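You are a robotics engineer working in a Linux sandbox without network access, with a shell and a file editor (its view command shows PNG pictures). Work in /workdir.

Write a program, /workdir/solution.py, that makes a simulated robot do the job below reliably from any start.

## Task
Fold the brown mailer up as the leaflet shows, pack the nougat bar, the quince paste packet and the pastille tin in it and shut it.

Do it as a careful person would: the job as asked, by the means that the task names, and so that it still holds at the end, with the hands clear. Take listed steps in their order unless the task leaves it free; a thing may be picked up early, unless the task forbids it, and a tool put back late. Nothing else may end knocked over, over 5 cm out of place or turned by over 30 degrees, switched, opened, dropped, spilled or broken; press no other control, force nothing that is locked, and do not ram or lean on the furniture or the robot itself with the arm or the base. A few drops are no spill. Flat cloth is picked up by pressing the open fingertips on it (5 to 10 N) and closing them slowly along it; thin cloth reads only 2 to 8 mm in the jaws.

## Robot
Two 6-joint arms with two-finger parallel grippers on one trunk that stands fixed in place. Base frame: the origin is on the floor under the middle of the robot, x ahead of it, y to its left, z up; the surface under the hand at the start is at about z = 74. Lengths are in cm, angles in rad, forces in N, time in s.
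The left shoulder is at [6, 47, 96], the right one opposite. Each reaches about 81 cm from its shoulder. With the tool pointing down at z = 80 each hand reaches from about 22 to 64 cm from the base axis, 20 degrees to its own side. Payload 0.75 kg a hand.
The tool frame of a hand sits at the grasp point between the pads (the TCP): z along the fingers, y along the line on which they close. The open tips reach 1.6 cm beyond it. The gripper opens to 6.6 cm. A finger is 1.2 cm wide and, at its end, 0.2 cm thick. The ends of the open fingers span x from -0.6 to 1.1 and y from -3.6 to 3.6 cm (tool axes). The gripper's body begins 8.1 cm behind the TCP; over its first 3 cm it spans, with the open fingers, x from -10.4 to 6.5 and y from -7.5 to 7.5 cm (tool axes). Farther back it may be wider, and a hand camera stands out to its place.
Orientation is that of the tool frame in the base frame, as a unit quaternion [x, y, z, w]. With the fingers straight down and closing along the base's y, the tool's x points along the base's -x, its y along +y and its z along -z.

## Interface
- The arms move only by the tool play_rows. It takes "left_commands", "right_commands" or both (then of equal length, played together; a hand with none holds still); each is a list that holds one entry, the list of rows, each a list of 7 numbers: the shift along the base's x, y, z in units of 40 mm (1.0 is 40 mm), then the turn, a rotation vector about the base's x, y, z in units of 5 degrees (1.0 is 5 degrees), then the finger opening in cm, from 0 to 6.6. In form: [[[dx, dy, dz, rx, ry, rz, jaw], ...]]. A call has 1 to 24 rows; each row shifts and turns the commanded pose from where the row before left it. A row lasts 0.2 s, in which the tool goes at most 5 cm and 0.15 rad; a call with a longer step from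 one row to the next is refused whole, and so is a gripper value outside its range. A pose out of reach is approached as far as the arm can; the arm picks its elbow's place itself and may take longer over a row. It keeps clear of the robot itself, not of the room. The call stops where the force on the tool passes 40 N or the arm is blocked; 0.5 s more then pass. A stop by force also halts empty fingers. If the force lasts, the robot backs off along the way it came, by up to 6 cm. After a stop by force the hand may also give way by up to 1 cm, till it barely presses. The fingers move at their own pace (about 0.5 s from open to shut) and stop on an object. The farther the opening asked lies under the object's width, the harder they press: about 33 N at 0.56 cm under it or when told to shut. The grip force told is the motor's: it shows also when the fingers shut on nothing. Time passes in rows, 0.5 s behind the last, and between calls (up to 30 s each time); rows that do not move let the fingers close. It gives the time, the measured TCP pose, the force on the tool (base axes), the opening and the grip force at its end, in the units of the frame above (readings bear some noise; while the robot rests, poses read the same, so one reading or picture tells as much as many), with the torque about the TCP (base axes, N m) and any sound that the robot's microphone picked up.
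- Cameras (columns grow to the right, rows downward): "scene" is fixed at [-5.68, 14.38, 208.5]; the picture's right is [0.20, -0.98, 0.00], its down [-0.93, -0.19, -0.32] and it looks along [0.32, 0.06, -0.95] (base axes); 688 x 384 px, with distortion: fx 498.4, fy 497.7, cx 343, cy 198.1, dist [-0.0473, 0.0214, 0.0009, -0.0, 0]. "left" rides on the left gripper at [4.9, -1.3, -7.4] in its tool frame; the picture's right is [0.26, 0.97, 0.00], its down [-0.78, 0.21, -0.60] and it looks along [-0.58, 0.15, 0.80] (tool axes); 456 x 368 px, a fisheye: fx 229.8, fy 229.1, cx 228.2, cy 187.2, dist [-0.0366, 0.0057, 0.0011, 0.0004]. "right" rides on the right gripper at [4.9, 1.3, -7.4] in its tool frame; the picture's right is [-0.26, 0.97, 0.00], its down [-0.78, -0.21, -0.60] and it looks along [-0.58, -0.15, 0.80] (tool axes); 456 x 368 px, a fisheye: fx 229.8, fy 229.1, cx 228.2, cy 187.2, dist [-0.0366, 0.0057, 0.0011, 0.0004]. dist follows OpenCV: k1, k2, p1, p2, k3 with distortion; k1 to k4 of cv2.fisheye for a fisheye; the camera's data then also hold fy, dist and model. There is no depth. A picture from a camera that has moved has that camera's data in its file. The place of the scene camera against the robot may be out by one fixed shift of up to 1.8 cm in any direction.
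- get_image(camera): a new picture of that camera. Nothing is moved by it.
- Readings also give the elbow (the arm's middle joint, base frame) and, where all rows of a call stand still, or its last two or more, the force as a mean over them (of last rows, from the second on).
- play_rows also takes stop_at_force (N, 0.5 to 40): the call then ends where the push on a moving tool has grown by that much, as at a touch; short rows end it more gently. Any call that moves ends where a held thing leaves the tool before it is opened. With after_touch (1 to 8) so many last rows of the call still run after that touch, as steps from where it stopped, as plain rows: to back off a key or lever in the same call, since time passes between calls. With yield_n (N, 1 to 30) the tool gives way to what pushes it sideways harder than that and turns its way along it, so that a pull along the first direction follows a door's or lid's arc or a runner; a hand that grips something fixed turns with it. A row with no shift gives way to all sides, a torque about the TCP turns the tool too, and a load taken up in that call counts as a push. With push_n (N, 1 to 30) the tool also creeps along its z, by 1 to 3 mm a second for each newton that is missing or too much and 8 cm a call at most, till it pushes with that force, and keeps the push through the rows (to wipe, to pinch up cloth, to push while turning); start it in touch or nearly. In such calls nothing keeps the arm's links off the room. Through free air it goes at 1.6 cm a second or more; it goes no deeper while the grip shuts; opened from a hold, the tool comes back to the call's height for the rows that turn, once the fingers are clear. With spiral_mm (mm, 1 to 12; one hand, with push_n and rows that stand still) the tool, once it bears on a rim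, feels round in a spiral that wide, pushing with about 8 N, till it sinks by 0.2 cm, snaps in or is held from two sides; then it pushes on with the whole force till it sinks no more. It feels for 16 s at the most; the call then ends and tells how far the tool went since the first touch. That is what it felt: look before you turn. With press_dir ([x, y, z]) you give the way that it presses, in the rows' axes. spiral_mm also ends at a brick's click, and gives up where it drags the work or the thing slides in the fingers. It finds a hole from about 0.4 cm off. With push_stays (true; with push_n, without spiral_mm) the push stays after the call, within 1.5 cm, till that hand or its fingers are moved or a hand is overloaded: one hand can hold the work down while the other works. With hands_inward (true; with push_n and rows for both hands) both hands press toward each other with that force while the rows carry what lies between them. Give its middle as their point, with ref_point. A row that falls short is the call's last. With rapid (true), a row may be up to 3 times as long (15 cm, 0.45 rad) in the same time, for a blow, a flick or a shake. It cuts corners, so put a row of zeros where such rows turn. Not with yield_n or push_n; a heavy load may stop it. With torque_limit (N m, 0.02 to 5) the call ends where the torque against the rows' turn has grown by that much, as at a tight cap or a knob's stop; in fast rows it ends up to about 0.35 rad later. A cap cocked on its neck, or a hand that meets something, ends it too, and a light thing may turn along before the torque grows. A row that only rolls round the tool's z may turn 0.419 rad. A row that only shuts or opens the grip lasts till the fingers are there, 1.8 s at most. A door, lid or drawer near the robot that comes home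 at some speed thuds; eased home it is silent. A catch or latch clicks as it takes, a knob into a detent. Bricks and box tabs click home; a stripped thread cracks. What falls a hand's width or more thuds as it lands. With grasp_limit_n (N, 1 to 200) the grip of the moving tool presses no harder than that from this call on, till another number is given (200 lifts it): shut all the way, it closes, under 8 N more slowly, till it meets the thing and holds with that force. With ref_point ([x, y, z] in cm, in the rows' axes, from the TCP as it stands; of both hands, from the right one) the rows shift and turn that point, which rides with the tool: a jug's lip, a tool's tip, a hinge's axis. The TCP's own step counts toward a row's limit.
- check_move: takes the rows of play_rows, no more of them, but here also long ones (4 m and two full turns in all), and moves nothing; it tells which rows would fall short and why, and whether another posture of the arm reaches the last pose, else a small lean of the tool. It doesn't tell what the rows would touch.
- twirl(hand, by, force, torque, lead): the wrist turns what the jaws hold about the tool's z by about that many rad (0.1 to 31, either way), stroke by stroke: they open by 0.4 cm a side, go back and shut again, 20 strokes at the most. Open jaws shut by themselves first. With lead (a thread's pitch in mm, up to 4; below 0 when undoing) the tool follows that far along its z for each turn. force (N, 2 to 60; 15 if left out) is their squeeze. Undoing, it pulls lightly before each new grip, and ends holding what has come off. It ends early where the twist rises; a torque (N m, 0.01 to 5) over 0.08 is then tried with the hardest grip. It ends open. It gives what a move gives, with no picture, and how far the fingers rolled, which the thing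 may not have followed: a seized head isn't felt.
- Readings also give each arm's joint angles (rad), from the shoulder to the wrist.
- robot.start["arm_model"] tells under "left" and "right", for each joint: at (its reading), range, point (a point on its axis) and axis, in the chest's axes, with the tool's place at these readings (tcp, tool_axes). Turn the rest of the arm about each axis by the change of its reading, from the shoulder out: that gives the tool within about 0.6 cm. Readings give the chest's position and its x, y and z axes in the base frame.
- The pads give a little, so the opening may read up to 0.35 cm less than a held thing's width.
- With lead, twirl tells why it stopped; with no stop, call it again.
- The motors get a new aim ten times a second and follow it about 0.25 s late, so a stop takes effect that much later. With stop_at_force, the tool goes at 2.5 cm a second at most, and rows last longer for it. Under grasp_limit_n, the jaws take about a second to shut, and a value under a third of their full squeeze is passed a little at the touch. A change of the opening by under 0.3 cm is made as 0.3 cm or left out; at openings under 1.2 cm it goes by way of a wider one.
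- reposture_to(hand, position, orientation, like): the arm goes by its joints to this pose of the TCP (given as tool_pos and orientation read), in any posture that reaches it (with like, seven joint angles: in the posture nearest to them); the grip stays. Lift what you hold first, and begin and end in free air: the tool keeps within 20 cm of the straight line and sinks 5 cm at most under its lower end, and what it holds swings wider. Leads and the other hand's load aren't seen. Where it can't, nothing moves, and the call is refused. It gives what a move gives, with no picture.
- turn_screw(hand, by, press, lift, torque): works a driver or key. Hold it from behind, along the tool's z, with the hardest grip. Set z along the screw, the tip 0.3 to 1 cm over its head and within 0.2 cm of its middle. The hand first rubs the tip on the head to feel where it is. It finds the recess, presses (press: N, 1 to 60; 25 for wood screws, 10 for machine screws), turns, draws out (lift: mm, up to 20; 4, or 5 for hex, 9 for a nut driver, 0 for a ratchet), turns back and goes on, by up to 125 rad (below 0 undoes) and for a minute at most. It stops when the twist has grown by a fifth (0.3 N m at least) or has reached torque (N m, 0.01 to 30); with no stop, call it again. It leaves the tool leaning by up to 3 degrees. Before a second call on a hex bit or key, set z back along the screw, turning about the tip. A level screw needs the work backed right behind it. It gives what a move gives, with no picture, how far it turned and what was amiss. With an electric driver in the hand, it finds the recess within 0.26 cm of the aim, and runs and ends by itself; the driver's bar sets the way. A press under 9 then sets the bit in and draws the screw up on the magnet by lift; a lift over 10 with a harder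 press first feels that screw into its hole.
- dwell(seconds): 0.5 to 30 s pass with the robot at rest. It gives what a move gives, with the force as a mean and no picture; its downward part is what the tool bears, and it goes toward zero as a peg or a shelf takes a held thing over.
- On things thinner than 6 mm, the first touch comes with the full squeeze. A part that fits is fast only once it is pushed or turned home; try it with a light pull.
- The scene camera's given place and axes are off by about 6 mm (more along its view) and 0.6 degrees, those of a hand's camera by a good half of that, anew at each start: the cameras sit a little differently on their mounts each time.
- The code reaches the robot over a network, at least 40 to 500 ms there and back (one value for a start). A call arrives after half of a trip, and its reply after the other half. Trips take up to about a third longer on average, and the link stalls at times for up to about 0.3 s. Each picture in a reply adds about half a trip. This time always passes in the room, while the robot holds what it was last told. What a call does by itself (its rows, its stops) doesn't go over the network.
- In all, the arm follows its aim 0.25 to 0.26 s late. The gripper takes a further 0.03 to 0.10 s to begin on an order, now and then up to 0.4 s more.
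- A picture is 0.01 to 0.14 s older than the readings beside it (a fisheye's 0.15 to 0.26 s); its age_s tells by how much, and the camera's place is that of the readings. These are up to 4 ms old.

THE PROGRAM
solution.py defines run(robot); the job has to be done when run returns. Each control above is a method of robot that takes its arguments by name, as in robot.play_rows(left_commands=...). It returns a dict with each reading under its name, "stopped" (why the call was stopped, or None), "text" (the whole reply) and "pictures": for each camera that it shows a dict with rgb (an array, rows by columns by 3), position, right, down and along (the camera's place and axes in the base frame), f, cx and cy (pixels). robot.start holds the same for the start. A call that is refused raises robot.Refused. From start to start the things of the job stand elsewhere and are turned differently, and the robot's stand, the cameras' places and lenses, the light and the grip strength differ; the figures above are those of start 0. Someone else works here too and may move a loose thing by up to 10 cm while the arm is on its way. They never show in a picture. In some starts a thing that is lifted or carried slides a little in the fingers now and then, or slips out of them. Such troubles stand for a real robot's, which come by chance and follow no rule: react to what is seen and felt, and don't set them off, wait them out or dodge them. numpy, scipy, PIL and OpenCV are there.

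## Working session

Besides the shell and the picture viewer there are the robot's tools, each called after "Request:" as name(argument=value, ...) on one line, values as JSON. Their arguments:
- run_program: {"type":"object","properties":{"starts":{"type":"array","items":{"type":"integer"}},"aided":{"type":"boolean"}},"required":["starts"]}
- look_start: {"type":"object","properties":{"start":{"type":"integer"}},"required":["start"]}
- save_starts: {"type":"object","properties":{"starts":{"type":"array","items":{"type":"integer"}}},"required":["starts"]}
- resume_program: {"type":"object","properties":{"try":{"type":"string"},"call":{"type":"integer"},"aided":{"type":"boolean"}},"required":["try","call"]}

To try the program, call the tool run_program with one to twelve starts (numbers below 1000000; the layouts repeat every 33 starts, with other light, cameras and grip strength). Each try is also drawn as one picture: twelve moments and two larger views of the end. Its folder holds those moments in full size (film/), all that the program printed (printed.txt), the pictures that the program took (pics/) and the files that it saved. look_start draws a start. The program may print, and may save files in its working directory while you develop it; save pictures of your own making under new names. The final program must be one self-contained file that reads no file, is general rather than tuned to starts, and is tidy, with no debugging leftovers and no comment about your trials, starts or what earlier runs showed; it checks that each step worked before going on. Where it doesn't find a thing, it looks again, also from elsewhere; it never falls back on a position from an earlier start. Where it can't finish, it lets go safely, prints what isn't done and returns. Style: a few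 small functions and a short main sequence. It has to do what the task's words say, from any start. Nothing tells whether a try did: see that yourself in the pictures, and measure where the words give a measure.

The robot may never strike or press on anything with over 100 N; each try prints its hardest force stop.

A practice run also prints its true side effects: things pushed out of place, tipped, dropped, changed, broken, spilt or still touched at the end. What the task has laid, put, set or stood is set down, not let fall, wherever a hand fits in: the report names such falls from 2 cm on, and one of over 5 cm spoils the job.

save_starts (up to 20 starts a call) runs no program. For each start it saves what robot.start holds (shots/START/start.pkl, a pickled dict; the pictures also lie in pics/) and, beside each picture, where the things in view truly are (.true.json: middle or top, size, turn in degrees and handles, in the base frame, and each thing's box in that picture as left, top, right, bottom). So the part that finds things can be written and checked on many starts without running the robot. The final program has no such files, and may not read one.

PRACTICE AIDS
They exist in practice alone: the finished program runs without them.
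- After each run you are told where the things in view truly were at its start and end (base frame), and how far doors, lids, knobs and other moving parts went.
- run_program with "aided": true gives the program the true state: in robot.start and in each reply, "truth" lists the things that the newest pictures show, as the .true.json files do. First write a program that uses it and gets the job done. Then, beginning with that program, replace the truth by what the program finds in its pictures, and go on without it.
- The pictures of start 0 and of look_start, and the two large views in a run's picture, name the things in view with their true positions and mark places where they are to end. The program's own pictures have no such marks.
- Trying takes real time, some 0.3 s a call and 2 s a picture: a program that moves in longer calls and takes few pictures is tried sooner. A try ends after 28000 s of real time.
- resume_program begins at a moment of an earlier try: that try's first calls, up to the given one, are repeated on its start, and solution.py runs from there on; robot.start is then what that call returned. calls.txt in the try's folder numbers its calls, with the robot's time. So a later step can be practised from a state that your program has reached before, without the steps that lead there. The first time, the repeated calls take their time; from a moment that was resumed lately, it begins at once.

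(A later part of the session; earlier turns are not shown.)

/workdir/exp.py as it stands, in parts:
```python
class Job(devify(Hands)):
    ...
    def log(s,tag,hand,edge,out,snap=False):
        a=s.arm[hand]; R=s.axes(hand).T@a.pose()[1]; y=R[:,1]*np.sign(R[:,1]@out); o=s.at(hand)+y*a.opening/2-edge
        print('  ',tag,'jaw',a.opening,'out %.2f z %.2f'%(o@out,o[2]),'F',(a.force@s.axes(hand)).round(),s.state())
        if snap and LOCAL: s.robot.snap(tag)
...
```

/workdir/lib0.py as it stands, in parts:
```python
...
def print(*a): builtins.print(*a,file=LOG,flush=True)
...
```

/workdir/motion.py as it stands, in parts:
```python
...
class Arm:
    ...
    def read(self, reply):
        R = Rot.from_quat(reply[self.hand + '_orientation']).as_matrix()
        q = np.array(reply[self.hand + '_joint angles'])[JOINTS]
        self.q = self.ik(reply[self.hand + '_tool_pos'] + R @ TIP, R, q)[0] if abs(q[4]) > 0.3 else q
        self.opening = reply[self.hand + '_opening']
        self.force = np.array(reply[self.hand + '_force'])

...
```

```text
truly, parts that move: brown mailer right outer wall turns from 90 (shut) to 0 (open) degrees: -0 at the start, -0.1 to 94.2 on the way, 89.6 at the end; brown mailer right back ear turns from 90 (shut) to 0 (open) degrees: 0 at the start, -3.8 to 166.1 on the way, 89.5 at the end; brown mailer right wall top turns from 90 (shut) to 0 (open) degrees: 0 at the start, -0.1 to 98.1 on the way, 93.2 at the end; brown mailer right front ear turns from 90 (shut) to 0 (open) degrees: -0 at the start, -40 to 172 on the way, 89.5 at the end; brown mailer back wall turns from 90 (shut) to 0 (open) degrees: -0 at the start, -0.1 to 136.6 on the way, 91.2 at the end; brown mailer right inner wall turns from 90 (shut) to 0 (open) degrees: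 0 at the start, 0 to 109.1 on the way, 86.2 at the end; brown mailer front wall turns from 90 (shut) to 0 (open) degrees: 0 at the start, 0 to 149.9 on the way, 89.2 at the end; brown mailer right lid wing turns from 90 (shut) to 0 (open) degrees: 0 at the start, -4.3 to 172 on the way, 103.2 at the end

start 146: the program ran to its end; ended at 1049 s after 540 calls; force stops 0; side effects: none; picture: runs/045_start146/film.png
truly, at the start (base frame, cm): brown mailer middle [31.2, 9.8, 74.1], turned -99.0 degrees; nougat bar middle [45.6, 36.7, 74.8], turned 0.0 degrees; brown mailer inside top [31.6, 9.8, 74.3], turned -99.0 degrees; quince paste packet middle [34.3, -18.4, 74.8], turned -174.0 degrees; pastille tin middle [33.8, 41.4, 74.8], turned -171.0 degrees; brown mailer right outer wall middle [29.2, -2.6, 74.1], turned to -0.0 degrees (shut 90.0, open 0.0); brown mailer right wall top middle [28.7, -6.2, 74.1], turned to 0.0 degrees (shut 90.0, open 0.0); brown mailer right front ear middle [20.8, -0.2, 74.1], turned to -0.0 degrees (shut 90.0, open 0.0); brown mailer right back ear middle [38.1, -2.9, 74.1], turned to 0.0 degrees (shut 90.0, open 0.0); brown mailer right inner wall middle [28.1, -9.7, 74.1], turned to 0.0 degrees (shut 90.0, open 0.0); brown mailer front wall middle [22.4, 11.2, 74.1], turned to 0.0 degrees (shut 90.0, open 0.0); brown mailer back wall middle [40.0, 8.4, 74.1], turned to -0.0 degrees (shut 90.0, open 0.0); brown mailer right lid wing middle [47.0, -3.4, 74.1], turned to 0.0 degrees (shut 90.0, open 0.0); brown mailer lid middle [48.6, 7.0, 74.1], turned to -0.0 degrees (shut 90.0, open 0.0); brown mailer left outer wall middle [33.2, 22.3, 74.1], turned to -0.0 degrees (shut 90.0, open 0.0); brown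 mailer left front ear middle [24.4, 22.5, 74.1], turned to -0.0 degrees (shut 90.0, open 0.0)
truly, at the end (base frame, cm): brown mailer middle [34.0, -0.7, 74.1], turned -93.0 degrees; brown mailer left wall top middle [34.5, 8.3, 80.6], turned to 93.7 degrees (shut 90.0, open 0.0); brown mailer right wall top middle [33.4, -9.7, 80.6], turned to 93.2 degrees (shut 90.0, open 0.0); brown mailer left outer wall middle [34.5, 8.6, 77.4], turned to 89.6 degrees (shut 90.0, open 0.0); brown mailer right outer wall middle [33.4, -10.1, 77.4], turned to 89.6 degrees (shut 90.0, open 0.0); brown mailer left inner wall middle [34.5, 7.9, 77.4], turned to 85.7 degrees (shut 90.0, open 0.0); brown mailer left lid wing middle [34.5, 6.9, 78.1], turned to 103.1 degrees (shut 90.0, open 0.0); brown mailer right inner wall middle [33.5, -9.3, 77.4], turned to 86.1 degrees (shut 90.0, open 0.0); brown mailer right lid wing middle [33.6, -8.4, 78.1], turned to 103.2 degrees (shut 90.0, open 0.0); brown mailer lid middle [34.0, -0.7, 80.4], turned to 91.2 degrees (shut 90.0, open 0.0); brown mailer tuck flap middle [28.6, -0.4, 77.3], turned to 88.4 degrees (shut 90.0, open 0.0); brown mailer front wall middle [28.3, -0.4, 77.4], turned to 89.2 degrees (shut 90.0, open 0.0); brown mailer back wall middle [39.5, -1.1, 77.4], turned to 91.2 degrees (shut 90.0, open 0.0); leaflet middle [67.0, 43.1, 87.3], turned -96.0 degrees
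truly, parts that move: brown mailer right outer wall turns from 90 (shut) to 0 (open) degrees: -0 at the start, -0 to 94.1 on the way, 89.6 at the end; brown mailer right wall top turns from 90 (shut) to 0 (open) degrees: 0 at the start, 0 to 98.1 on the way, 93.2 at the end; brown mailer right front ear turns from 90 (shut) to 0 (open) degrees: -0 at the start, -27.9 to 172 on the way, 89.5 at the end; brown mailer right back ear turns from 90 (shut) to 0 (open) degrees: 0 at the start, -1.9 to 168.3 on the way, 89.5 at the end; brown mailer right inner wall turns from 90 (shut) to 0 (open) degrees: 0 at the start, 0 to 104.1 on the way, 86.1 at the end; brown mailer front wall turns from 90 (shut) to 0 (open) degrees: 0 at the start, 0 to 146.8 on the way, 89.2 at the end; brown mailer back wall turns from 90 (shut) to 0 (open) degrees: -0 at the start, -0.4 to 135.4 on the way, 91.2 at the end; brown mailer right lid wing turns from 90 (shut) to 0 (open) degrees: 0 at the start, -4 to 172 on the way, 103.2 at the end

start 147: the program ran to its end; ended at 961 s after 483 calls; force stops 0; side effects: none; picture: runs/045_start147/film.png
truly, at the start (base frame, cm): brown mailer middle [24.4, 22.3, 74.1], turned -77.0 degrees; nougat bar middle [31.3, 44.1, 74.8], turned -113.0 degrees; brown mailer inside top [24.8, 22.3, 74.3], turned -77.0 degrees; quince paste packet middle [24.7, -19.1, 74.8], turned -62.0 degrees; pastille tin middle [45.0, 39.9, 74.8], turned -48.0 degrees; brown mailer right inner wall middle [28.8, 3.0, 74.1], turned to 0.0 degrees (shut 90.0, open 0.0); brown mailer right wall top middle [28.0, 6.5, 74.1], turned to 0.0 degrees (shut 90.0, open 0.0); brown mailer right outer wall middle [27.2, 10.0, 74.1], turned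 to -0.0 degrees (shut 90.0, open 0.0); brown mailer right front ear middle [18.4, 9.1, 74.1], turned to -0.0 degrees (shut 90.0, open 0.0); brown mailer right back ear middle [35.5, 13.0, 74.1], turned to 0.0 degrees (shut 90.0, open 0.0); brown mailer right lid wing middle [44.0, 15.9, 74.1], turned to 0.0 degrees (shut 90.0, open 0.0); brown mailer front wall middle [15.8, 20.3, 74.1], turned to -0.0 degrees (shut 90.0, open 0.0); brown mailer back wall middle [33.1, 24.3, 74.1], turned to -0.0 degrees (shut 90.0, open 0.0); brown mailer lid middle [41.6, 26.2, 74.1], turned to -0.0 degrees (shut 90.0, open 0.0); brown mailer left back ear middle [30.4, 35.4, 74.1], turned to 0.0 degrees (shut 90.0, open 0.0); brown mailer left inner wall middle [20.0, 41.5, 74.1], turned to 0.0 degrees (shut 90.0, open 0.0)
truly, at the end (base frame, cm): brown mailer right wall top middle [33.1, -10.6, 80.6], turned to 93.5 degrees (shut 90.0, open 0.0); brown mailer left wall top middle [34.9, 7.3, 80.6], turned to 93.0 degrees (shut 90.0, open 0.0); brown mailer right outer wall middle [33.0, -11.0, 77.4], turned to 89.6 degrees (shut 90.0, open 0.0); brown mailer right inner wall middle [33.1, -10.2, 77.4], turned to 85.9 degrees (shut 90.0, open 0.0); brown mailer left outer wall middle [34.9, 7.7, 77.4], turned to 89.6 degrees (shut 90.0, open 0.0); brown mailer right lid wing middle [33.3, -9.3, 78.1], turned to 103.2 degrees (shut 90.0, open 0.0); brown mailer left inner wall middle [34.8, 7.0, 77.4], turned to 86.4 degrees (shut 90.0, open 0.0); brown mailer left lid wing middle [34.8, 6.0, 78.1], turned to 103.1 degrees (shut 90.0, open 0.0); brown mailer lid middle [34.0, -1.6, 80.4], turned to 91.2 degrees (shut 90.0, open 0.0); brown mailer front wall middle [28.3, -1.1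, 77.4], turned to 89.2 degrees (shut 90.0, open 0.0); brown mailer tuck flap middle [28.6, -1.1, 77.3], turned to 88.4 degrees (shut 90.0, open 0.0); brown mailer back wall middle [39.5, -2.2, 77.4], turned to 91.2 degrees (shut 90.0, open 0.0); leaflet middle [67.0, 45.9, 87.3], turned -96.0 degrees
truly, parts that move: brown mailer right inner wall turns from 90 (shut) to 0 (open) degrees: 0 at the start, 0 to 106.1 on the way, 85.9 at the end; brown mailer right wall top turns from 90 (shut) to 0 (open) degrees: 0 at the start, -0.2 to 98.1 on the way, 93.5 at the end; brown mailer right outer wall turns from 90 (shut) to 0 (open) degrees: -0 at the start, -0 to 93.4 on the way, 89.6 at the end; brown mailer right front ear turns from 90 (shut) to 0 (open) degrees: -0 at the start, -35 to 169.1 on the way, 89.5 at the end; brown mailer right back ear turns from 90 (shut) to 0 (open) degrees: 0 at the start, -4.4 to 171.5 on the way, 89.5 at the end; brown mailer right lid wing turns from 90 (shut) to 0 (open) degrees: 0 at the start, -2.8 to 172 on the way, 103.2 at the end; brown mailer front wall turns from 90 (shut) to 0 (open) degrees: -0 at the start, -0 to 148.7 on the way, 89.2 at the end; brown mailer back wall turns from 90 (shut) to 0 (open) degrees: -0 at the start, -0 to 137 on the way, 91.2 at the end

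start 158: the program ran to its end; ended at 914 s after 510 calls; force stops 0; side effects: none; picture: runs/045_start158/film.png
truly, at the start (base frame, cm): brown mailer middle [35.4, 8.8, 74.1], turned -106.0 degrees; nougat bar middle [24.3, 36.8, 74.8], turned -24.0 degrees; brown mailer inside top [35.8, 8.7, 74.3], turned -106.0 degrees; quince paste packet middle [24.2, -23.4, 74.8], turned -14.0 degrees; pastille tin middle [45.0, 44.9, 74.8], turned -174.0 degrees; brown mailer right outer wall middle [31.8, -3.3, 74.1], turned to -0.0 degrees (shut 90.0, open 0.0); brown mailer right front ear middle [23.7, 0.2, 74.1], turned to -0.0 degrees (shut 90.0, open 0.0); brown mailer right wall top middle [30.8, -6.7, 74.1], turned to 0.0 degrees (shut 90.0, open 0.0); brown mailer front wall middle [26.9, 11.3, 74.1], turned to 0.0 degrees (shut 90.0, open 0.0); brown mailer right inner wall middle [29.8, -10.1, 74.1], turned to 0.0 degrees (shut 90.0, open 0.0); brown mailer right back ear middle [40.6, -4.7, 74.1], turned to 0.0 degrees (shut 90.0, open 0.0); brown mailer back wall middle [43.9, 6.3, 74.1], turned to -0.0 degrees (shut 90.0, open 0.0); brown mailer left front ear middle [30.2, 22.3, 74.1], turned to -0.0 degrees (shut 90.0, open 0.0); brown mailer right lid wing middle [49.3, -6.4, 74.1], turned to 0.0 degrees (shut 90.0, open 0.0); brown mailer left outer wall middle [38.9, 20.9, 74.1], turned to -0.0 degrees (shut 90.0, open 0.0); brown mailer lid middle [52.3, 3.8, 74.1], turned to -0.0 degrees (shut 90.0, open 0.0)
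truly, at the end (base frame, cm): brown mailer middle [34.5, -0.7, 74.1], turned -94.0 degrees; brown mailer right wall top middle [33.9, -9.7, 80.6], turned to 93.5 degrees (shut 90.0, open 0.0); brown mailer left wall top middle [35.0, 8.3, 80.6], turned to 93.2 degrees (shut 90.0, open 0.0); brown mailer right outer wall middle [33.9, -10.1, 77.4], turned to 89.6 degrees (shut 90.0, open 0.0); brown mailer right inner wall middle [34.0, -9.4, 77.4], turned to 85.9 degrees (shut 90.0, open 0.0); brown mailer right lid wing middle [34.1, -8.4, 78.1], turned to 103.2 degrees (shut 90.0, open 0.0); brown mailer left outer wall middle [35.1, 8.6, 77.4], turned to 89.6 degrees (shut 90.0, open 0.0); brown mailer left inner wall middle [35.0, 7.9, 77.4], turned to 86.2 degrees (shut 90.0, open 0.0); brown mailer left lid wing middle [35.1, 6.9, 78.1], turned to 103.1 degrees (shut 90.0, open 0.0); brown mailer lid middle [34.5, -0.7, 80.4], turned to 91.2 degrees (shut 90.0, open 0.0); brown mailer front wall middle [28.8, -0.4, 77.4], turned to 89.2 degrees (shut 90.0, open 0.0); brown mailer tuck flap middle [29.1, -0.4, 77.3], turned to 88.4 degrees (shut 90.0, open 0.0); brown mailer back wall middle [40.1, -1.1, 77.4], turned to 91.2 degrees (shut 90.0, open 0.0); leaflet middle [67.4, 40.9, 87.3], turned -90.0 degrees
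truly, parts that move: brown mailer right outer wall turns from 90 (shut) to 0 (open) degrees: -0 at the start, -0 to 92.3 on the way, 89.6 at the end; brown mailer right front ear turns from 90 (shut) to 0 (open) degrees: -0 at the start, -23.7 to 172 on the way, 89.5 at the end; brown mailer right wall top turns from 90 (shut) to 0 (open) degrees: 0 at the start, 0 to 97.9 on the way, 93.5 at the end; brown mailer front wall turns from 90 (shut) to 0 (open) degrees: 0 at the start, 0 to 145 on the way, 89.2 at the end; brown mailer right inner wall turns from 90 (shut) to 0 (open) degrees: 0 at the start, 0 to 100 on the way, 85.9 at the end; brown mailer right back ear turns from 90 (shut) to 0 (open) degrees: 0 at the start, 0 to 160.3 on the way, 89.5 at the end; brown mailer back wall turns from 90 (shut) to 0 (open) degrees: -0 at the start, -0.2 to 132.8 on the way, 91.2 at the end; brown mailer left front ear turns from 90 (shut) to 0 (open) degrees: -0 at the start, -23.7 to 154.5 on the way, 89.5 at the end
```

```bash
cd /workdir; mkdir -p old/c19; cp motion.py vision.py hands.py steps.py dev.py exp.py old/c19/; for d in runs/045_start*; do echo "${d#runs/045_}: $(grep -E "^-- .* [1-9] [0-9]+$|STOP|: not far|: the |: a move|not in the fingers|NOLOOK|could not|cannot|TEXT|nudged|TIGHT|FAILED|None \[" $d/log.txt | grep -v -E "click|held thing" | sed 's/stopped in row [0-9]* //; s/\[array.*//' | cut -c1-75 | uniq | tr -s ' ' | tr '\n' ';' | cut -c1-700)"; echo "    $(awk '/== pack/{f=1} f' $d/log.txt | grep '^set' | cut -c5-48 | tr -s ' ' | tr '\n' ';')"; done
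```

```text
start134:  TIGHT right 1 out 6.4;the nougat bar is not in the fingers;the quince paste packet is not in the fingers;the pastille tin is not in the fingers;
    False [34.6, 50.5, 74.8] [33.47 -0.55 74.82];False [34.6, 50.5, 74.8] [33.47 -0.55 74.82];False [34.6, 50.5, 74.8] [33.47 -0.55 74.82];True [33.0, -0.1, 75.1] [33.47 -0.55 74.82] ;False [41.1, -23.2, 74.8] [33.43 -0.52 76.42;True [33.0, -0.4, 76.7] [33.43 -0.52 76.42] ;False [45.3, 51.6, 74.8] [33.43 -0.51 78.02];True [33.2, 0.0, 78.3] [33.43 -0.51 78.02] l;
start135:  TIGHT right 1 out 6.5;crease the front wall: not far enough;-- crease the front wall 1 251;fold the right ears: not far enough;-- fold the right ears 1 443;
    True [33.6, -0.9, 75.1] [33.8 -0.79 74.82] ;True [33.3, -0.4, 76.7] [33.8 -0.76 76.42] ;True [33.8, -0.6, 78.3] [33.8 -0.77 78.02] ;
start137:  TIGHT right 1 out 8.3;the nougat bar is not in the fingers; TIGHT left 5 set Fa 8.5; TIGHT left 5 grippe 8.6;
    False [46.1, 36.0, 74.8] [33.92 -0.63 74.82];True [33.5, -1.1, 75.1] [33.92 -0.63 74.82] ;True [33.6, -1.1, 76.7] [33.89 -0.64 76.42] ;True [33.6, -0.9, 78.3] [33.88 -0.64 78.02] ;
start138:  TIGHT right 1 out 6.2;
    True [33.2, -0.5, 75.1] [33.72 -0.57 74.82] ;True [33.5, -0.6, 76.7] [33.76 -0.57 76.42] ;True [33.1, -0.5, 78.3] [33.78 -0.57 78.02] ;
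start140:  TIGHT right 1 out 8.4;
    True [33.9, -0.3, 75.1] [33.72 -0.53 74.82] ;True [34.1, -0.5, 76.7] [33.66 -0.49 76.42] ;True [33.8, -0.4, 78.3] [33.68 -0.53 78.02] ;
start141:  TIGHT right 1 out 6.5; STOP (right hand): the force on the tool passed its limit at 40 N (the re;fold the right ears: not far enough;-- fold the right ears 1 349;
    True [33.7, 0.1, 75.1] [33.97 -0.45 74.82] l;True [33.6, -0.4, 76.7] [33.96 -0.45 76.42] ;True [33.5, -0.2, 78.3] [33.98 -0.44 78.02] ;
start143:  TIGHT right 1 out 8.1;crease the front wall: not far enough;-- crease the front wall 1 248; TIGHT right 1 fault 3.8;fold the back wall: the right hand cannot reach [56. -6. 77.];-- fold the back wall 1 364;the nougat bar is not in the fingers;
    False [30.3, 41.7, 74.8] [33.65 -0.7 74.82];True [32.6, -0.2, 75.1] [33.65 -0.7 74.82] ;True [32.5, -0.8, 76.7] [33.63 -0.61 76.42] ;True [32.7, -0.8, 78.3] [33.68 -0.67 78.02] ;
start144:  TIGHT right 1 out 6.2; STOP (right hand): the force on the tool passed its limit at 40 N (the re;fold the right ears: not far enough;-- fold the right ears 1 366;
    True [34.1, 0.3, 75.1] [33.92 -0.55 74.82] l;True [34.0, 0.1, 76.7] [33.88 -0.57 76.42] r;True [34.0, 0.0, 78.3] [33.93 -0.55 78.02] l;
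start145:  TIGHT right 1 out 6.3;crease the front wall: not far enough;-- crease the front wall 1 224;
    True [32.8, -0.3, 75.1] [33.63 -0.61 74.82] ;True [32.7, -0.3, 76.7] [33.65 -0.6 76.42] ;True [33.0, -0.3, 78.3] [33.67 -0.6 78.02] ;
start146: the quince paste packet is not in the fingers; TIGHT right 1 out 6.3;crease the front wall: not far enough;-- crease the front wall 1 271;crease the front wall: not far enough;-- crease the front wall 2 304;
    True [33.4, -0.2, 75.1] [33.47 -0.92 74.82] ;True [33.2, -0.2, 76.7] [33.43 -0.9 76.42] ;True [33.3, -0.6, 78.3] [33.45 -0.88 78.02] ;
start147:  TIGHT right 1 out 7.3;
    True [33.7, -0.7, 75.1] [33.73 -0.73 74.82] ;True [33.0, -0.8, 76.7] [33.67 -0.71 76.42] ;True [33.6, -0.9, 78.3] [33.74 -0.72 78.02] ;
start158:  TIGHT right 1 out 5.3;crease the front wall: not far enough;-- crease the front wall 1 208;fold the right ears: not far enough;-- fold the right ears 1 365; TIGHT left 5 set Tr 6.7; TIGHT left 5 grippe 6.4;
    True [34.1, 0.2, 75.1] [33.5 -0.68 74.82] l;True [33.4, -0.3, 76.7] [33.47 -0.71 76.42] ;True [34.5, -0.3, 78.3] [33.46 -0.69 78.02] ;
```

```bash
cd /workdir; python - <<'E'
import glob,re
for d in sorted(glob.glob('runs/045_start*')):
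    L=open(d+'/log.txt').read().split('\n'); out=[]
    up=[re.findall(r' B=\d+',l) for l in L if l.startswith('upright')]
    for side in ('right','left'):
        idx=[i for i,l in enumerate(L) if l.startswith('rolled') and f' {side[0]} ' in l]
        s=''
        for i in idx[:5]:
            seg=L[i:i+12]; 
            j=next((k for k,l in enumerate(seg[1:],1) if l.startswith(('rolled','out'))),len(seg)); seg=seg[:j]
            t=[]
            for l in seg:
                if l.startswith(('near','wiped','turned','pressed')):
                    m=re.search(r'[RL]t=(\d+)',l); n=re.search(r'[RL]i=(\d+)',l); w=l.split()
                    t.append(f"{w[0][0]}{m[1] if m else ''}/{n[1] if n else ''}")
                if 'click' in l: t.append('CL')
            s+=' '.join(t)+' || '
        if s: print(d[14:],side[0],up if side=='right' else '',s)
E
grep -h MISLOOK runs/045_start*/log.txt | sed 's/MISLOOK//' | tr -s ' ' | grep -v -E "\] (Lw=[0-9]+/[0-9]+)$" | tr '\n' ';' | cut -c1-3500
```

```text
134 r [[' B=90']] n82/84 w78/93 CL t87/94 p94/86 || 
134 l  n75/96 w72/102 CL t82/98 p94/86 || 
135 r [[' B=90']] n85/80 w73/101 CL t82/99 p94/86 || 
135 l  n73/99 w72/101 CL t81/99 p94/86 || 
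137 r [[' B=92']] n97/64 w97/65 CL t80/100 p95/86 || 
137 l  n98/64 w97/64 t87/76 p69/109 || n69/110 CL w80/100 t81/100 p94/86 || 
138 r [[' B=90']] n95/68 w91/73 t76/104 CL p94/86 || 
138 l  n98/64 w97/65 t88/74 p51/70 || n70/105 CL w81/99 t92/88 p94/86 || 
140 r [[' B=90']] n98/64 w97/65 t89/74 p42/78 || n69/109 CL w80/100 t83/98 p95/86 || 
140 l  n98/64 w97/64 t90/72 p43/77 || n69/110 CL w80/100 t82/98 p94/86 || 
141 r [[' B=90']] n70/104 CL w81/100 t84/97 p94/86 || 
141 l  n90/75 w83/84 CL t85/95 p94/86 || 
143 r [[' B=89']] n78/91 w74/98 CL t82/99 p94/86 || 
143 l  n80/88 w74/99 CL t81/99 p94/86 || 
144 r [[' B=90']] n98/64 w97/64 t89/73 p47/74 || n71/103 w71/104 CL t81/100 p94/86 || 
144 l  n97/64 w97/65 t69/110 CL p94/86 || 
145 r [[' B=90']] n69/109 CL w80/101 t80/100 p94/86 || 
145 l  n81/87 w80/89 CL t81/99 p94/86 || 
146 r [[' B=89']] n97/65 w96/66 t77/104 CL p95/86 || 
146 l  n73/100 w71/103 CL t81/99 p95/86 || 
147 r [[' B=89']] n96/65 w96/66 t74/106 CL p94/86 || 
147 l  n98/64 w97/64 t90/72 p69/109 || n71/104 CL w81/99 t82/98 p94/86 || 
158 r [[' B=90']] n88/76 w84/83 CL t80/100 p95/86 || 
158 l  n98/64 w97/64 t73/107 CL p94/86 || 
 [-0.1 0.1 0.4] Rbe=69/85; [-0.1 0.1 0.3] Lw=0/12 lid=-44/-35; [-0.1 0.1 0. ] Rfe=110/90 Rbe=108/90 lid=-39/-33; [ 0. -0.1 0.5] Lfe=103/90 Lbe=98/90; [ 0. -0.2 0.5] Rt=101/93 Rbe=105/90 Rfe=105/90; [-0. -0.1 0.6] Lbe=84/90 Lfe=84/90; [0. 0. 0.3] Lfe=100/90; [ 0.1 -0.1 0.5] Ri=26/19; [-0.1 0. 0.2] Lw=0/11 Rfe=85/93; [-0. -0.1 1.1] Rbe=106/90 Rt=101/94 Rfe=105/90; [ 0.1 0. -0. ] Lfe=101/90; [ 0.1 -0.2 0.4] Rbe=76/91 lid=-51/-42; [ 0.1 -0.2 0.9] lid=-37/-29 Lw=0/14; [ 0.1 -0.3 0.7] Rfe=107/90 Rt=101/93 Rbe=108/90 lid=-37/-28; [ 0.2 -0. 0.9] Lfe=84/157; [0. 0. 0.5] tuck=82/88; [ 0.1 -0. 0.1] Rbe=98/90; [ 0. -0.1 0.1] lid=-38/-30 Lw=0/13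; [-0. -0.1 -0.3] Rt=101/94 Rbe=109/90 Rfe=108/90 lid=-37/-29; [ 0.1 -0. -0.7] Lbe=84/90 Lfe=84/90; [ 0.1 0. -0.2] Lbe=83/90 Lfe=83/90; [-0.1 0. 0.1] Rbe=111/90 Rfe=111/90; [-0. 0.1 0.3] Lbe=83/90 Lfe=82/90; [0.1 0. 0.4] Lbe=83/90; [ 0. -0.1 -0.1] Rw=14/27; [-0. 0. -0.6] F=68/76; [-0.1 0. -0.8] Rbe=90/80; [ 0. -0.3 -0.2] Rt=101/93 Rfe=103/90 Rbe=100/90; [ 0. 0.1 -0.3] Rfe=-2/4; [ 0.1 0.1 -0.4] Rbe=73/90; [ 0. 0.2 -0.3] Rbe=70/91; [ 0. 0.1 -0.6] lid=-39/-31 Lw=0/13; [ 0. 0.1 -0.9] Rbe=109/90 Rt=-0/93 Ri=24/86 Rfe=112/90; [ 0. -0.1 -0.7] Lfe=83/90; [ 0.1 -0.1 0.3] Lfe=107/90; [-0. -0.1 -0.5] F=0/11; [ 0. -0. -0.5] F=16/25; [0. 0. 0.] Rfe=83/90 lid=-41/-32 Lw=0/11; [-0. -0.1 -0.1] Rbe=110/90 Rfe=108/90; [-0. -0.2 1.1] F=95/88 lid=-36/-30 Lw=0/14; [ 0. -0.2 0.6] Rt=101/94 Rfe=103/90 Rbe=106/90; [ 0.2 -0.1 0.1] Lfe=84/90; [ 0.3 -0.1 0.8] Lfe=102/90; [-0. -0.1 0.3] tuck=82/88; [-0. -0.1 0. ] Rt=100/93 Rfe=103/90 Rbe=106/90 lid=-38/-31; [-0.1 -0.2 1.1] Rbe=73/82; [ 0.1 -0.1 0.7] Ri=28/20; [-0. -0.2 0.8] Rfe=82/89; [-0.1 -0.2 0.5] Rfe=108/90 Rt=101/93 Rbe=105/90; [-0.1 -0.1 0.2] Li=27/20;
```

View /workdir/runs/045_start147/film.png

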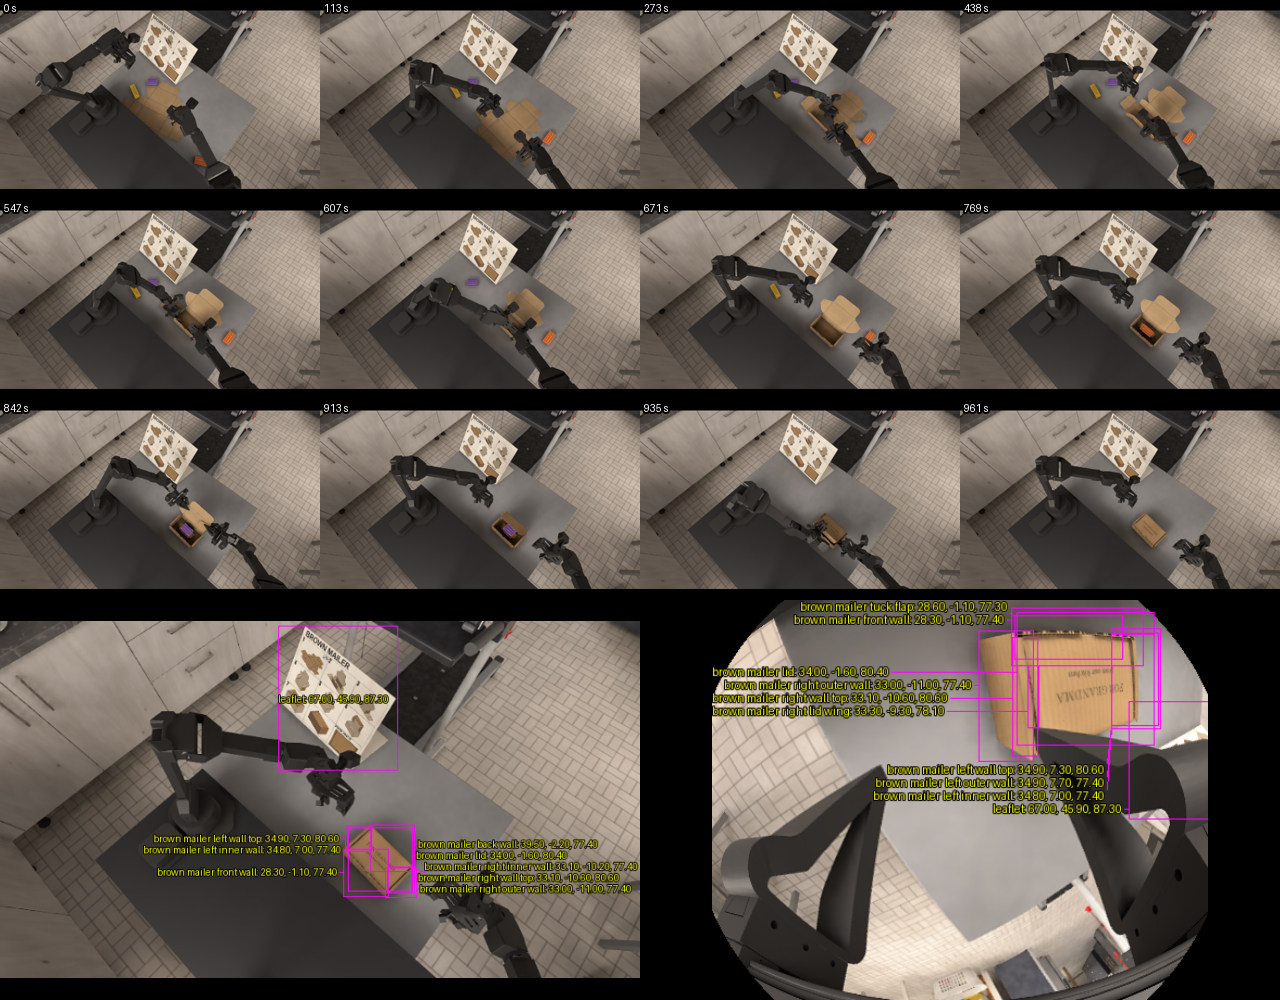

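```bash
cd /workdir; awk '/== front/{f=1} /raise the right/{f=0} f' runs/045_start143/log.txt | cut -c1-140; for n in 135 141 144 158; do echo $n; awk '/== right/{f=1} /raise the right/{f=0} f' runs/045_start$n/log.txt | cut -c1-130; done; grep -l "Lfe=84/157" runs/045_start*/log.txt
```

```text
== front 127 212
-- fold the front wall 0 212
-- crease the front wall 0 212
   shut jaw 6.23 out -0.19 z 0.10 F [11. -9. 18.] box[-0.8 -0.1 -2. ] 
   top 12 26 jaw 3.84 out -3.24 z 2.94 F [ 8. -7. 12.] box[-0.6  0.  -1. ] 
out r e [0.1 0.  0.4]  
crease the front wall: not far enough
-- crease the front wall 1 248
   shut jaw 6.27 out -0.04 z 0.10 F [-8.  1. 13.]  
   top 14 26 jaw 6.04 out -2.05 z 4.42 F [ 15. -15.  28.]  F=42
out r e [0.1 0.2 0.4]  F=16
front 95 r e [ 0.2 -0.6 -0.4]  F=86
front max r e [-0.3 -0.7  0.3] F [ 3. -8. 16.] box[-0.1 -0.4 -0.8] Rfe=-27 F=147 Lfe=-27
out r e [-0.2 -0.   0.6]  Rfe=-18 F=89 Lfe=-18
== back 177 331
-- fold the back wall 0 331
fault r e [-0.2 -0.3 -0.6] F [  9. -20.   6.]  F=78
  TIGHT right 1 fault 3.8
out r e [-0.3  0.2  1.1]  
fold the back wall: the right hand cannot reach [56. -6. 77.]
-- fold the back wall 1 364
-- crease a wing 0 364
  drag 1.08 [array([14.,  0.]), array([14., -0.])] [ 39.32   2.18  74.   -91.18]
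  drag 1.08 [array([14.,  0.]), array([14., -0.])] [ 32.24  -0.08  74.   -95.46]
   shut jaw 6.23 out -0.04 z 0.13 F [11. -6. 15.]  
   top 4 18 jaw 5.09 out -1.65 z 3.31 F [18. -7. 16.]  Rw=55
  MISLOOK [ 0.  -0.1 -0.1] Rw=14/27
out r e [0.4 0.1 0.9]  Rw=27
  drag 1.08 [array([14., -0.]), array([14.,  0.])] [ 31.21  -0.29  74.   -96.85]
  drag 1.08 [array([14.,  0.]), array([14., -0.])] [ 38.67   0.67  74.   -96.15]
pinch 0.19 r  Rw=39
back max r e [-0.3 -0.1  0.5] box[ 0.2 -0.1  3.2] B=133 Rw=6 lid=-79
out r  B=73 lid=-42
== right 258 492
-- fold the right ears 0 492
  drag 1.08 [array([14.,  0.]), array([14., -0.])] [ 38.52   1.19  74.   -95.87]
  MISLOOK [-0.   0.  -0.6] F=68/76
steady 0.0 l F [-10.  12.  25.]  
ear r e [ 0.1 -0.7 -0.5]  Rbe=152 B=56
ear r e [ 0.3  0.  -0.4]  Rfe=172 Rbe=80
out r e [-0.1 -0.  -0.5]  Rfe=92
135
== right 207 396
-- fold the right ears 0 396
  drag 1.08 [array([14., -0.]), array([14.,  0.])] [ 38.28   0.82  74.   -96.88]
steady 0.0 l F [-13.  12.  21.]  
ear r e [ 0.2 -0.3 -0.6]  Rbe=163 B=51
ear r e [ 0.3 -0.2 -0.7] box[ -1.5  -1.8 -12.5] Rbe=86 Rfe=3 B=56 F=89
out r  
fold the right ears: not far enough
-- fold the right ears 1 443
  drag 1.08 [array([14.,  0.]), array([14., -0.])] [ 40.05   2.88  74.   -79.46]
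steady 0.0 l F [-15.  15.  21.]  B=59
ear r e [ 0.5  0.3 -0.7] box[ 0.  -0.4 -0.5] Rfe=170 F=81
out r  Rfe=90
141
== right 178 305
-- fold the right ears 0 305
  drag 1.08 [array([14.,  0.]), array([14., -0.])] [ 38.55   1.17  74.   -96.75]
steady 0.0 l F [-10.  11.  25.]  
ear r e [-0.  -0.2 -0.6]  Rbe=168 B=60
  STOP stopped in row 19 (right hand): the force on the tool passed its limit at 40 N (the readin
ear r box[ -1.7  -1.7 -14.7] Rbe=87 Rfe=20 F=96
out r  Rfe=3 F=90
fold the right ears: not far enough
-- fold the right ears 1 349
  drag 1.08 [array([14., -0.]), array([14.,  0.])] [ 38.84   1.    74.   -77.23]
  drag 1.08 [array([14.,  0.]), array([14., -0.])] [ 38.3    0.61  74.   -90.09]
steady 0.0 l F [-11.  14.  26.]  lid=-44
ear r e [ 0.5  0.4 -0.3] box[-0.2 -0.3 -2.2] Rfe=172 F=78
out r  Rfe=90
144
== right 177 328
-- fold the right ears 0 328
steady 0.0 l F [-9. 13. 23.]  
ear r  Rbe=172 B=64
  STOP stopped in row 19 (right hand): the force on the tool passed its limit at 40 N (the readin
ear r box[ -1.6  -1.6 -15.2] Rbe=91 Rfe=19 F=97
  MISLOOK [ 0.   0.1 -0.3] Rfe=-2/4
out r  Rfe=4 F=89
fold the right ears: not far enough
-- fold the right ears 1 366
  drag 1.08 [array([14.,  0.]), array([14., -0.])] [ 39.24   1.07  74.   -79.95]
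steady 0.0 l F [-14.  15.  24.]  lid=-45
ear r e [ 0.5  1.  -0.3] F [-6. 14. -9.] box[-0.5 -0.6 -5.3] Rfe=172 F=72
  MISLOOK [ 0.1  0.1 -0.4] Rbe=73/90
out r  Rfe=93
158
== right 195 332
-- fold the right ears 0 332
steady 0.0 l F [-10.  13.  23.]  
ear r e [-0.3 -0.4 -0.4]  Rbe=160 B=53
ear r e [ 0.2 -0.3 -0.7] box[ -1.5  -1.7 -12.6] Rfe=7 F=88 Rbe=82
  MISLOOK [-0.1 -0.2  1.1] Rbe=73/82
out r e [-0.2  0.5  0.4]  
fold the right ears: not far enough
-- fold the right ears 1 365
  drag 1.08 [array([14.,  0.]), array([14., -0.])] [ 40.11   3.17  74.   -81.77]
steady 0.0 l F [-13.  13.  22.]  B=58
ear r e [ 0.5  0.1 -0.4]  Rfe=172 F=81
out r e [-0.1  0.3  0.4]  Rfe=89
runs/045_start138/log.txt
```

```bash
cd /workdir; f=$(grep -l "Lfe=84/157" runs/045_start*/log.txt); awk '/== left/{f=1} /== pack/{f=0} f' $f | cut -c1-130 | head -24; awk '/== pack/{f=1} /== flaps/{f=0} f' runs/045_start134/log.txt | cut -c1-150; grep -h -A3 "^   top" runs/045_start1{35,43,45,46,58}/log.txt | grep -E "top (12|14|16)|out " | cut -c1-110 | grep -A1 "top 1"
```

```text
== left 254 494
-- fold the left ears 0 494
steady 0.84 r F [-16.  10.  20.]  lid=-41 Lw=1
steady 0.84 r F [-17.   9.  19.]  
ear l e [ 0.2 -0.2 -0.4] box[-0.1  0.3  2.2] Lbe=163
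ear l e [ 0.7  0.4 -0.5] box[0.3 0.4 0.2] Lfe=157 Lbe=87
  MISLOOK [ 0.2 -0.   0.9] Lfe=84/157
out l  
-- raise the left wall 0 552
swung l  Li=35 Lfe=87 Lo=62 Lt=9
pushed l e [ 0.7  0.1 -0.4]  Li=20 Lfe=90 Lo=90 Lt=1 Lbe=90
out l e [0.1 0.5 0.2]  Lo=44
-- latch the left wall 0 576
rolled 3.53 z2.9 l  Li=52 Lo=89 Lt=98
near 2.14 z3.2 l e [-0.6  0.1  0.1]  Li=64 Lt=98
wiped 2.2 z2.9 l e [-0.5  0.1  0.5] F [-10.   6.  20.]  Li=65 Lt=97
turned 2.39 z3.2 l e [-0.9  0.1  1. ] F [ 5. -7. 21.]  Li=74 Lfe=94 Lt=88 Lbe=94
off 3.19 z8.8 l e [ 0.3  0.1 -0.6]  Li=55 Lfe=86 Lo=51 Lt=56 Lbe=87
pressed 0.0 z6.9 l e [ 0.2 -0.   0.6] F [-1. -1. 21.]  Li=70 Lo=46 Lt=51
rolled 3.35 z2.8 l e [ 0.4  0.2 -0.3]  Li=83 Lfe=89 Lo=88 Lt=74
near 1.3 z3.0 l  Li=105 Lt=70
TEXT ['heard: click, click']
wiped 0.96 z2.6 l F [-11.   6.  16.]  Li=99 Lt=81
turned 1.4 z2.4 l F [ 6. -4. 17.]  Li=88 Lt=92 Lbe=90
== pack 335 599
-- draw the tray near 0 599
out r  
  good nougat bar left [34.64 50.62] 71 (array([35.18, 50.34]), 72, 0.3) [34.6, 50.5, 74.8] -110.0
gripped 4.93 l  
set False [34.6, 50.5, 74.8] [33.47 -0.55 74.82] l  
the nougat bar is not in the fingers
  good nougat bar left [34.68 51.02] 67 (array([35.17, 50.31]), 72, 0.3) [34.6, 50.5, 74.8] -110.0
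gripped 4.96 l  
set False [34.6, 50.5, 74.8] [33.47 -0.55 74.82] l  
the nougat bar is not in the fingers
  good nougat bar left [34.63 50.6 ] 71 (array([35.17, 50.31]), 72, 0.3) [34.6, 50.5, 74.8] -110.0
gripped 5.06 l F [-1.  2. 14.]  
set False [34.6, 50.5, 74.8] [33.47 -0.55 74.82] l  
the nougat bar is not in the fingers
  good nougat bar left [34.74 51.12] 72 (array([35.18, 50.34]), 72, 0.3) [34.6, 50.5, 74.8] -110.0
gripped 3.52 l e [-0.4  0.2  0.1]  
set True [33.0, -0.1, 75.1] [33.47 -0.55 74.82] l  
  good quince paste packet right [ 48.2 -23. ] 180 (array([ 48.1, -22.6]), 180, 0.1) [47.3, -22.9, 74.8] 0.0
gripped 0.0 r e [-0.1 -0.6 -0.1]  
set False [41.1, -23.2, 74.8] [33.43 -0.52 76.42] r  
the quince paste packet is not in the fingers
  good quince paste packet right [ 42.1 -23.4] 180 (array([ 41.9, -23.1]), 180, 0.3) [41.1, -23.2, 74.8] -3.0
gripped 4.45 r  
set True [33.0, -0.4, 76.7] [33.43 -0.52 76.42] r  
  good pastille tin left [45.45 51.74] 10 (array([46.12, 51.25]), 9, 0.4) [45.3, 51.6, 74.8] 9.0
gripped 5.38 l  
set False [45.3, 51.6, 74.8] [33.43 -0.51 78.02] l  
the pastille tin is not in the fingers
  good pastille tin left [45.4 51.8] 9 (array([46.09, 51.35]), 9, 0.3) [45.3, 51.6, 74.8] 9.0
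gripped 4.77 l F [ 4. -3. 14.]  
set True [33.2, 0.0, 78.3] [33.43 -0.51 78.02] l e [ 0.2 -0.1 -0.6]  
packed l e [ 0.2 -0.1  1.1]  
   top 12 26 jaw 3.92 out -3.44 z 2.88 F [ 3. -2. 15.] box[-0.5  0.1 -1.1] 
out r e [-0.   0.   0.4]  
   top 14 26 jaw 6.0 out -2.20 z 4.33 F [ 12. -10.  24.]  F=42
out r e [ 0.1 -0.1  0.6]  F=14
--
   top 12 26 jaw 3.84 out -3.24 z 2.94 F [ 8. -7. 12.] box[-0.6  0.  -1. ] 
out r e [0.1 0.  0.4]  
   top 14 26 jaw 6.04 out -2.05 z 4.42 F [ 15. -15.  28.]  F=42
out r e [0.1 0.2 0.4]  F=16
--
   top 12 26 jaw 3.9 out -3.39 z 3.06 F [ 5. -5. 16.]  F=11
out r e [ 0.  -0.2  0.4]  
   top 14 26 jaw 6.04 out -2.22 z 4.46 F [ 12. -11.  26.] box[-0.2  0.1 -1.8] F=54
out r  F=25
--
   top 12 26 jaw 4.12 out -3.30 z 3.03 F [ 4. -3. 14.] box[-0.5  0.2 -0.8] 
out r e [0.1 0.2 0.4]  
   top 14 26 jaw 3.92 out -3.13 z 2.87 F [ 1. -4. 13.] box[-0.4  0.  -0.8] 
out r e [0.2 0.2 0.5]  
   top 12 23 jaw 6.0 out -2.15 z 4.30 F [ 12. -11.  26.] box[-0.1  0.  -1.7] F=44
out r  F=15
--
   top 12 26 jaw 3.87 out -3.22 z 3.05 F [ 3. -4. 14.]  
out r e [0.1 0.2 0.5]  F=3
   top 14 26 jaw 6.01 out -1.84 z 4.48 F [ 11. -12.  27.]  F=45
out r e [ 0.2 -0.1  0.4]  F=18
```

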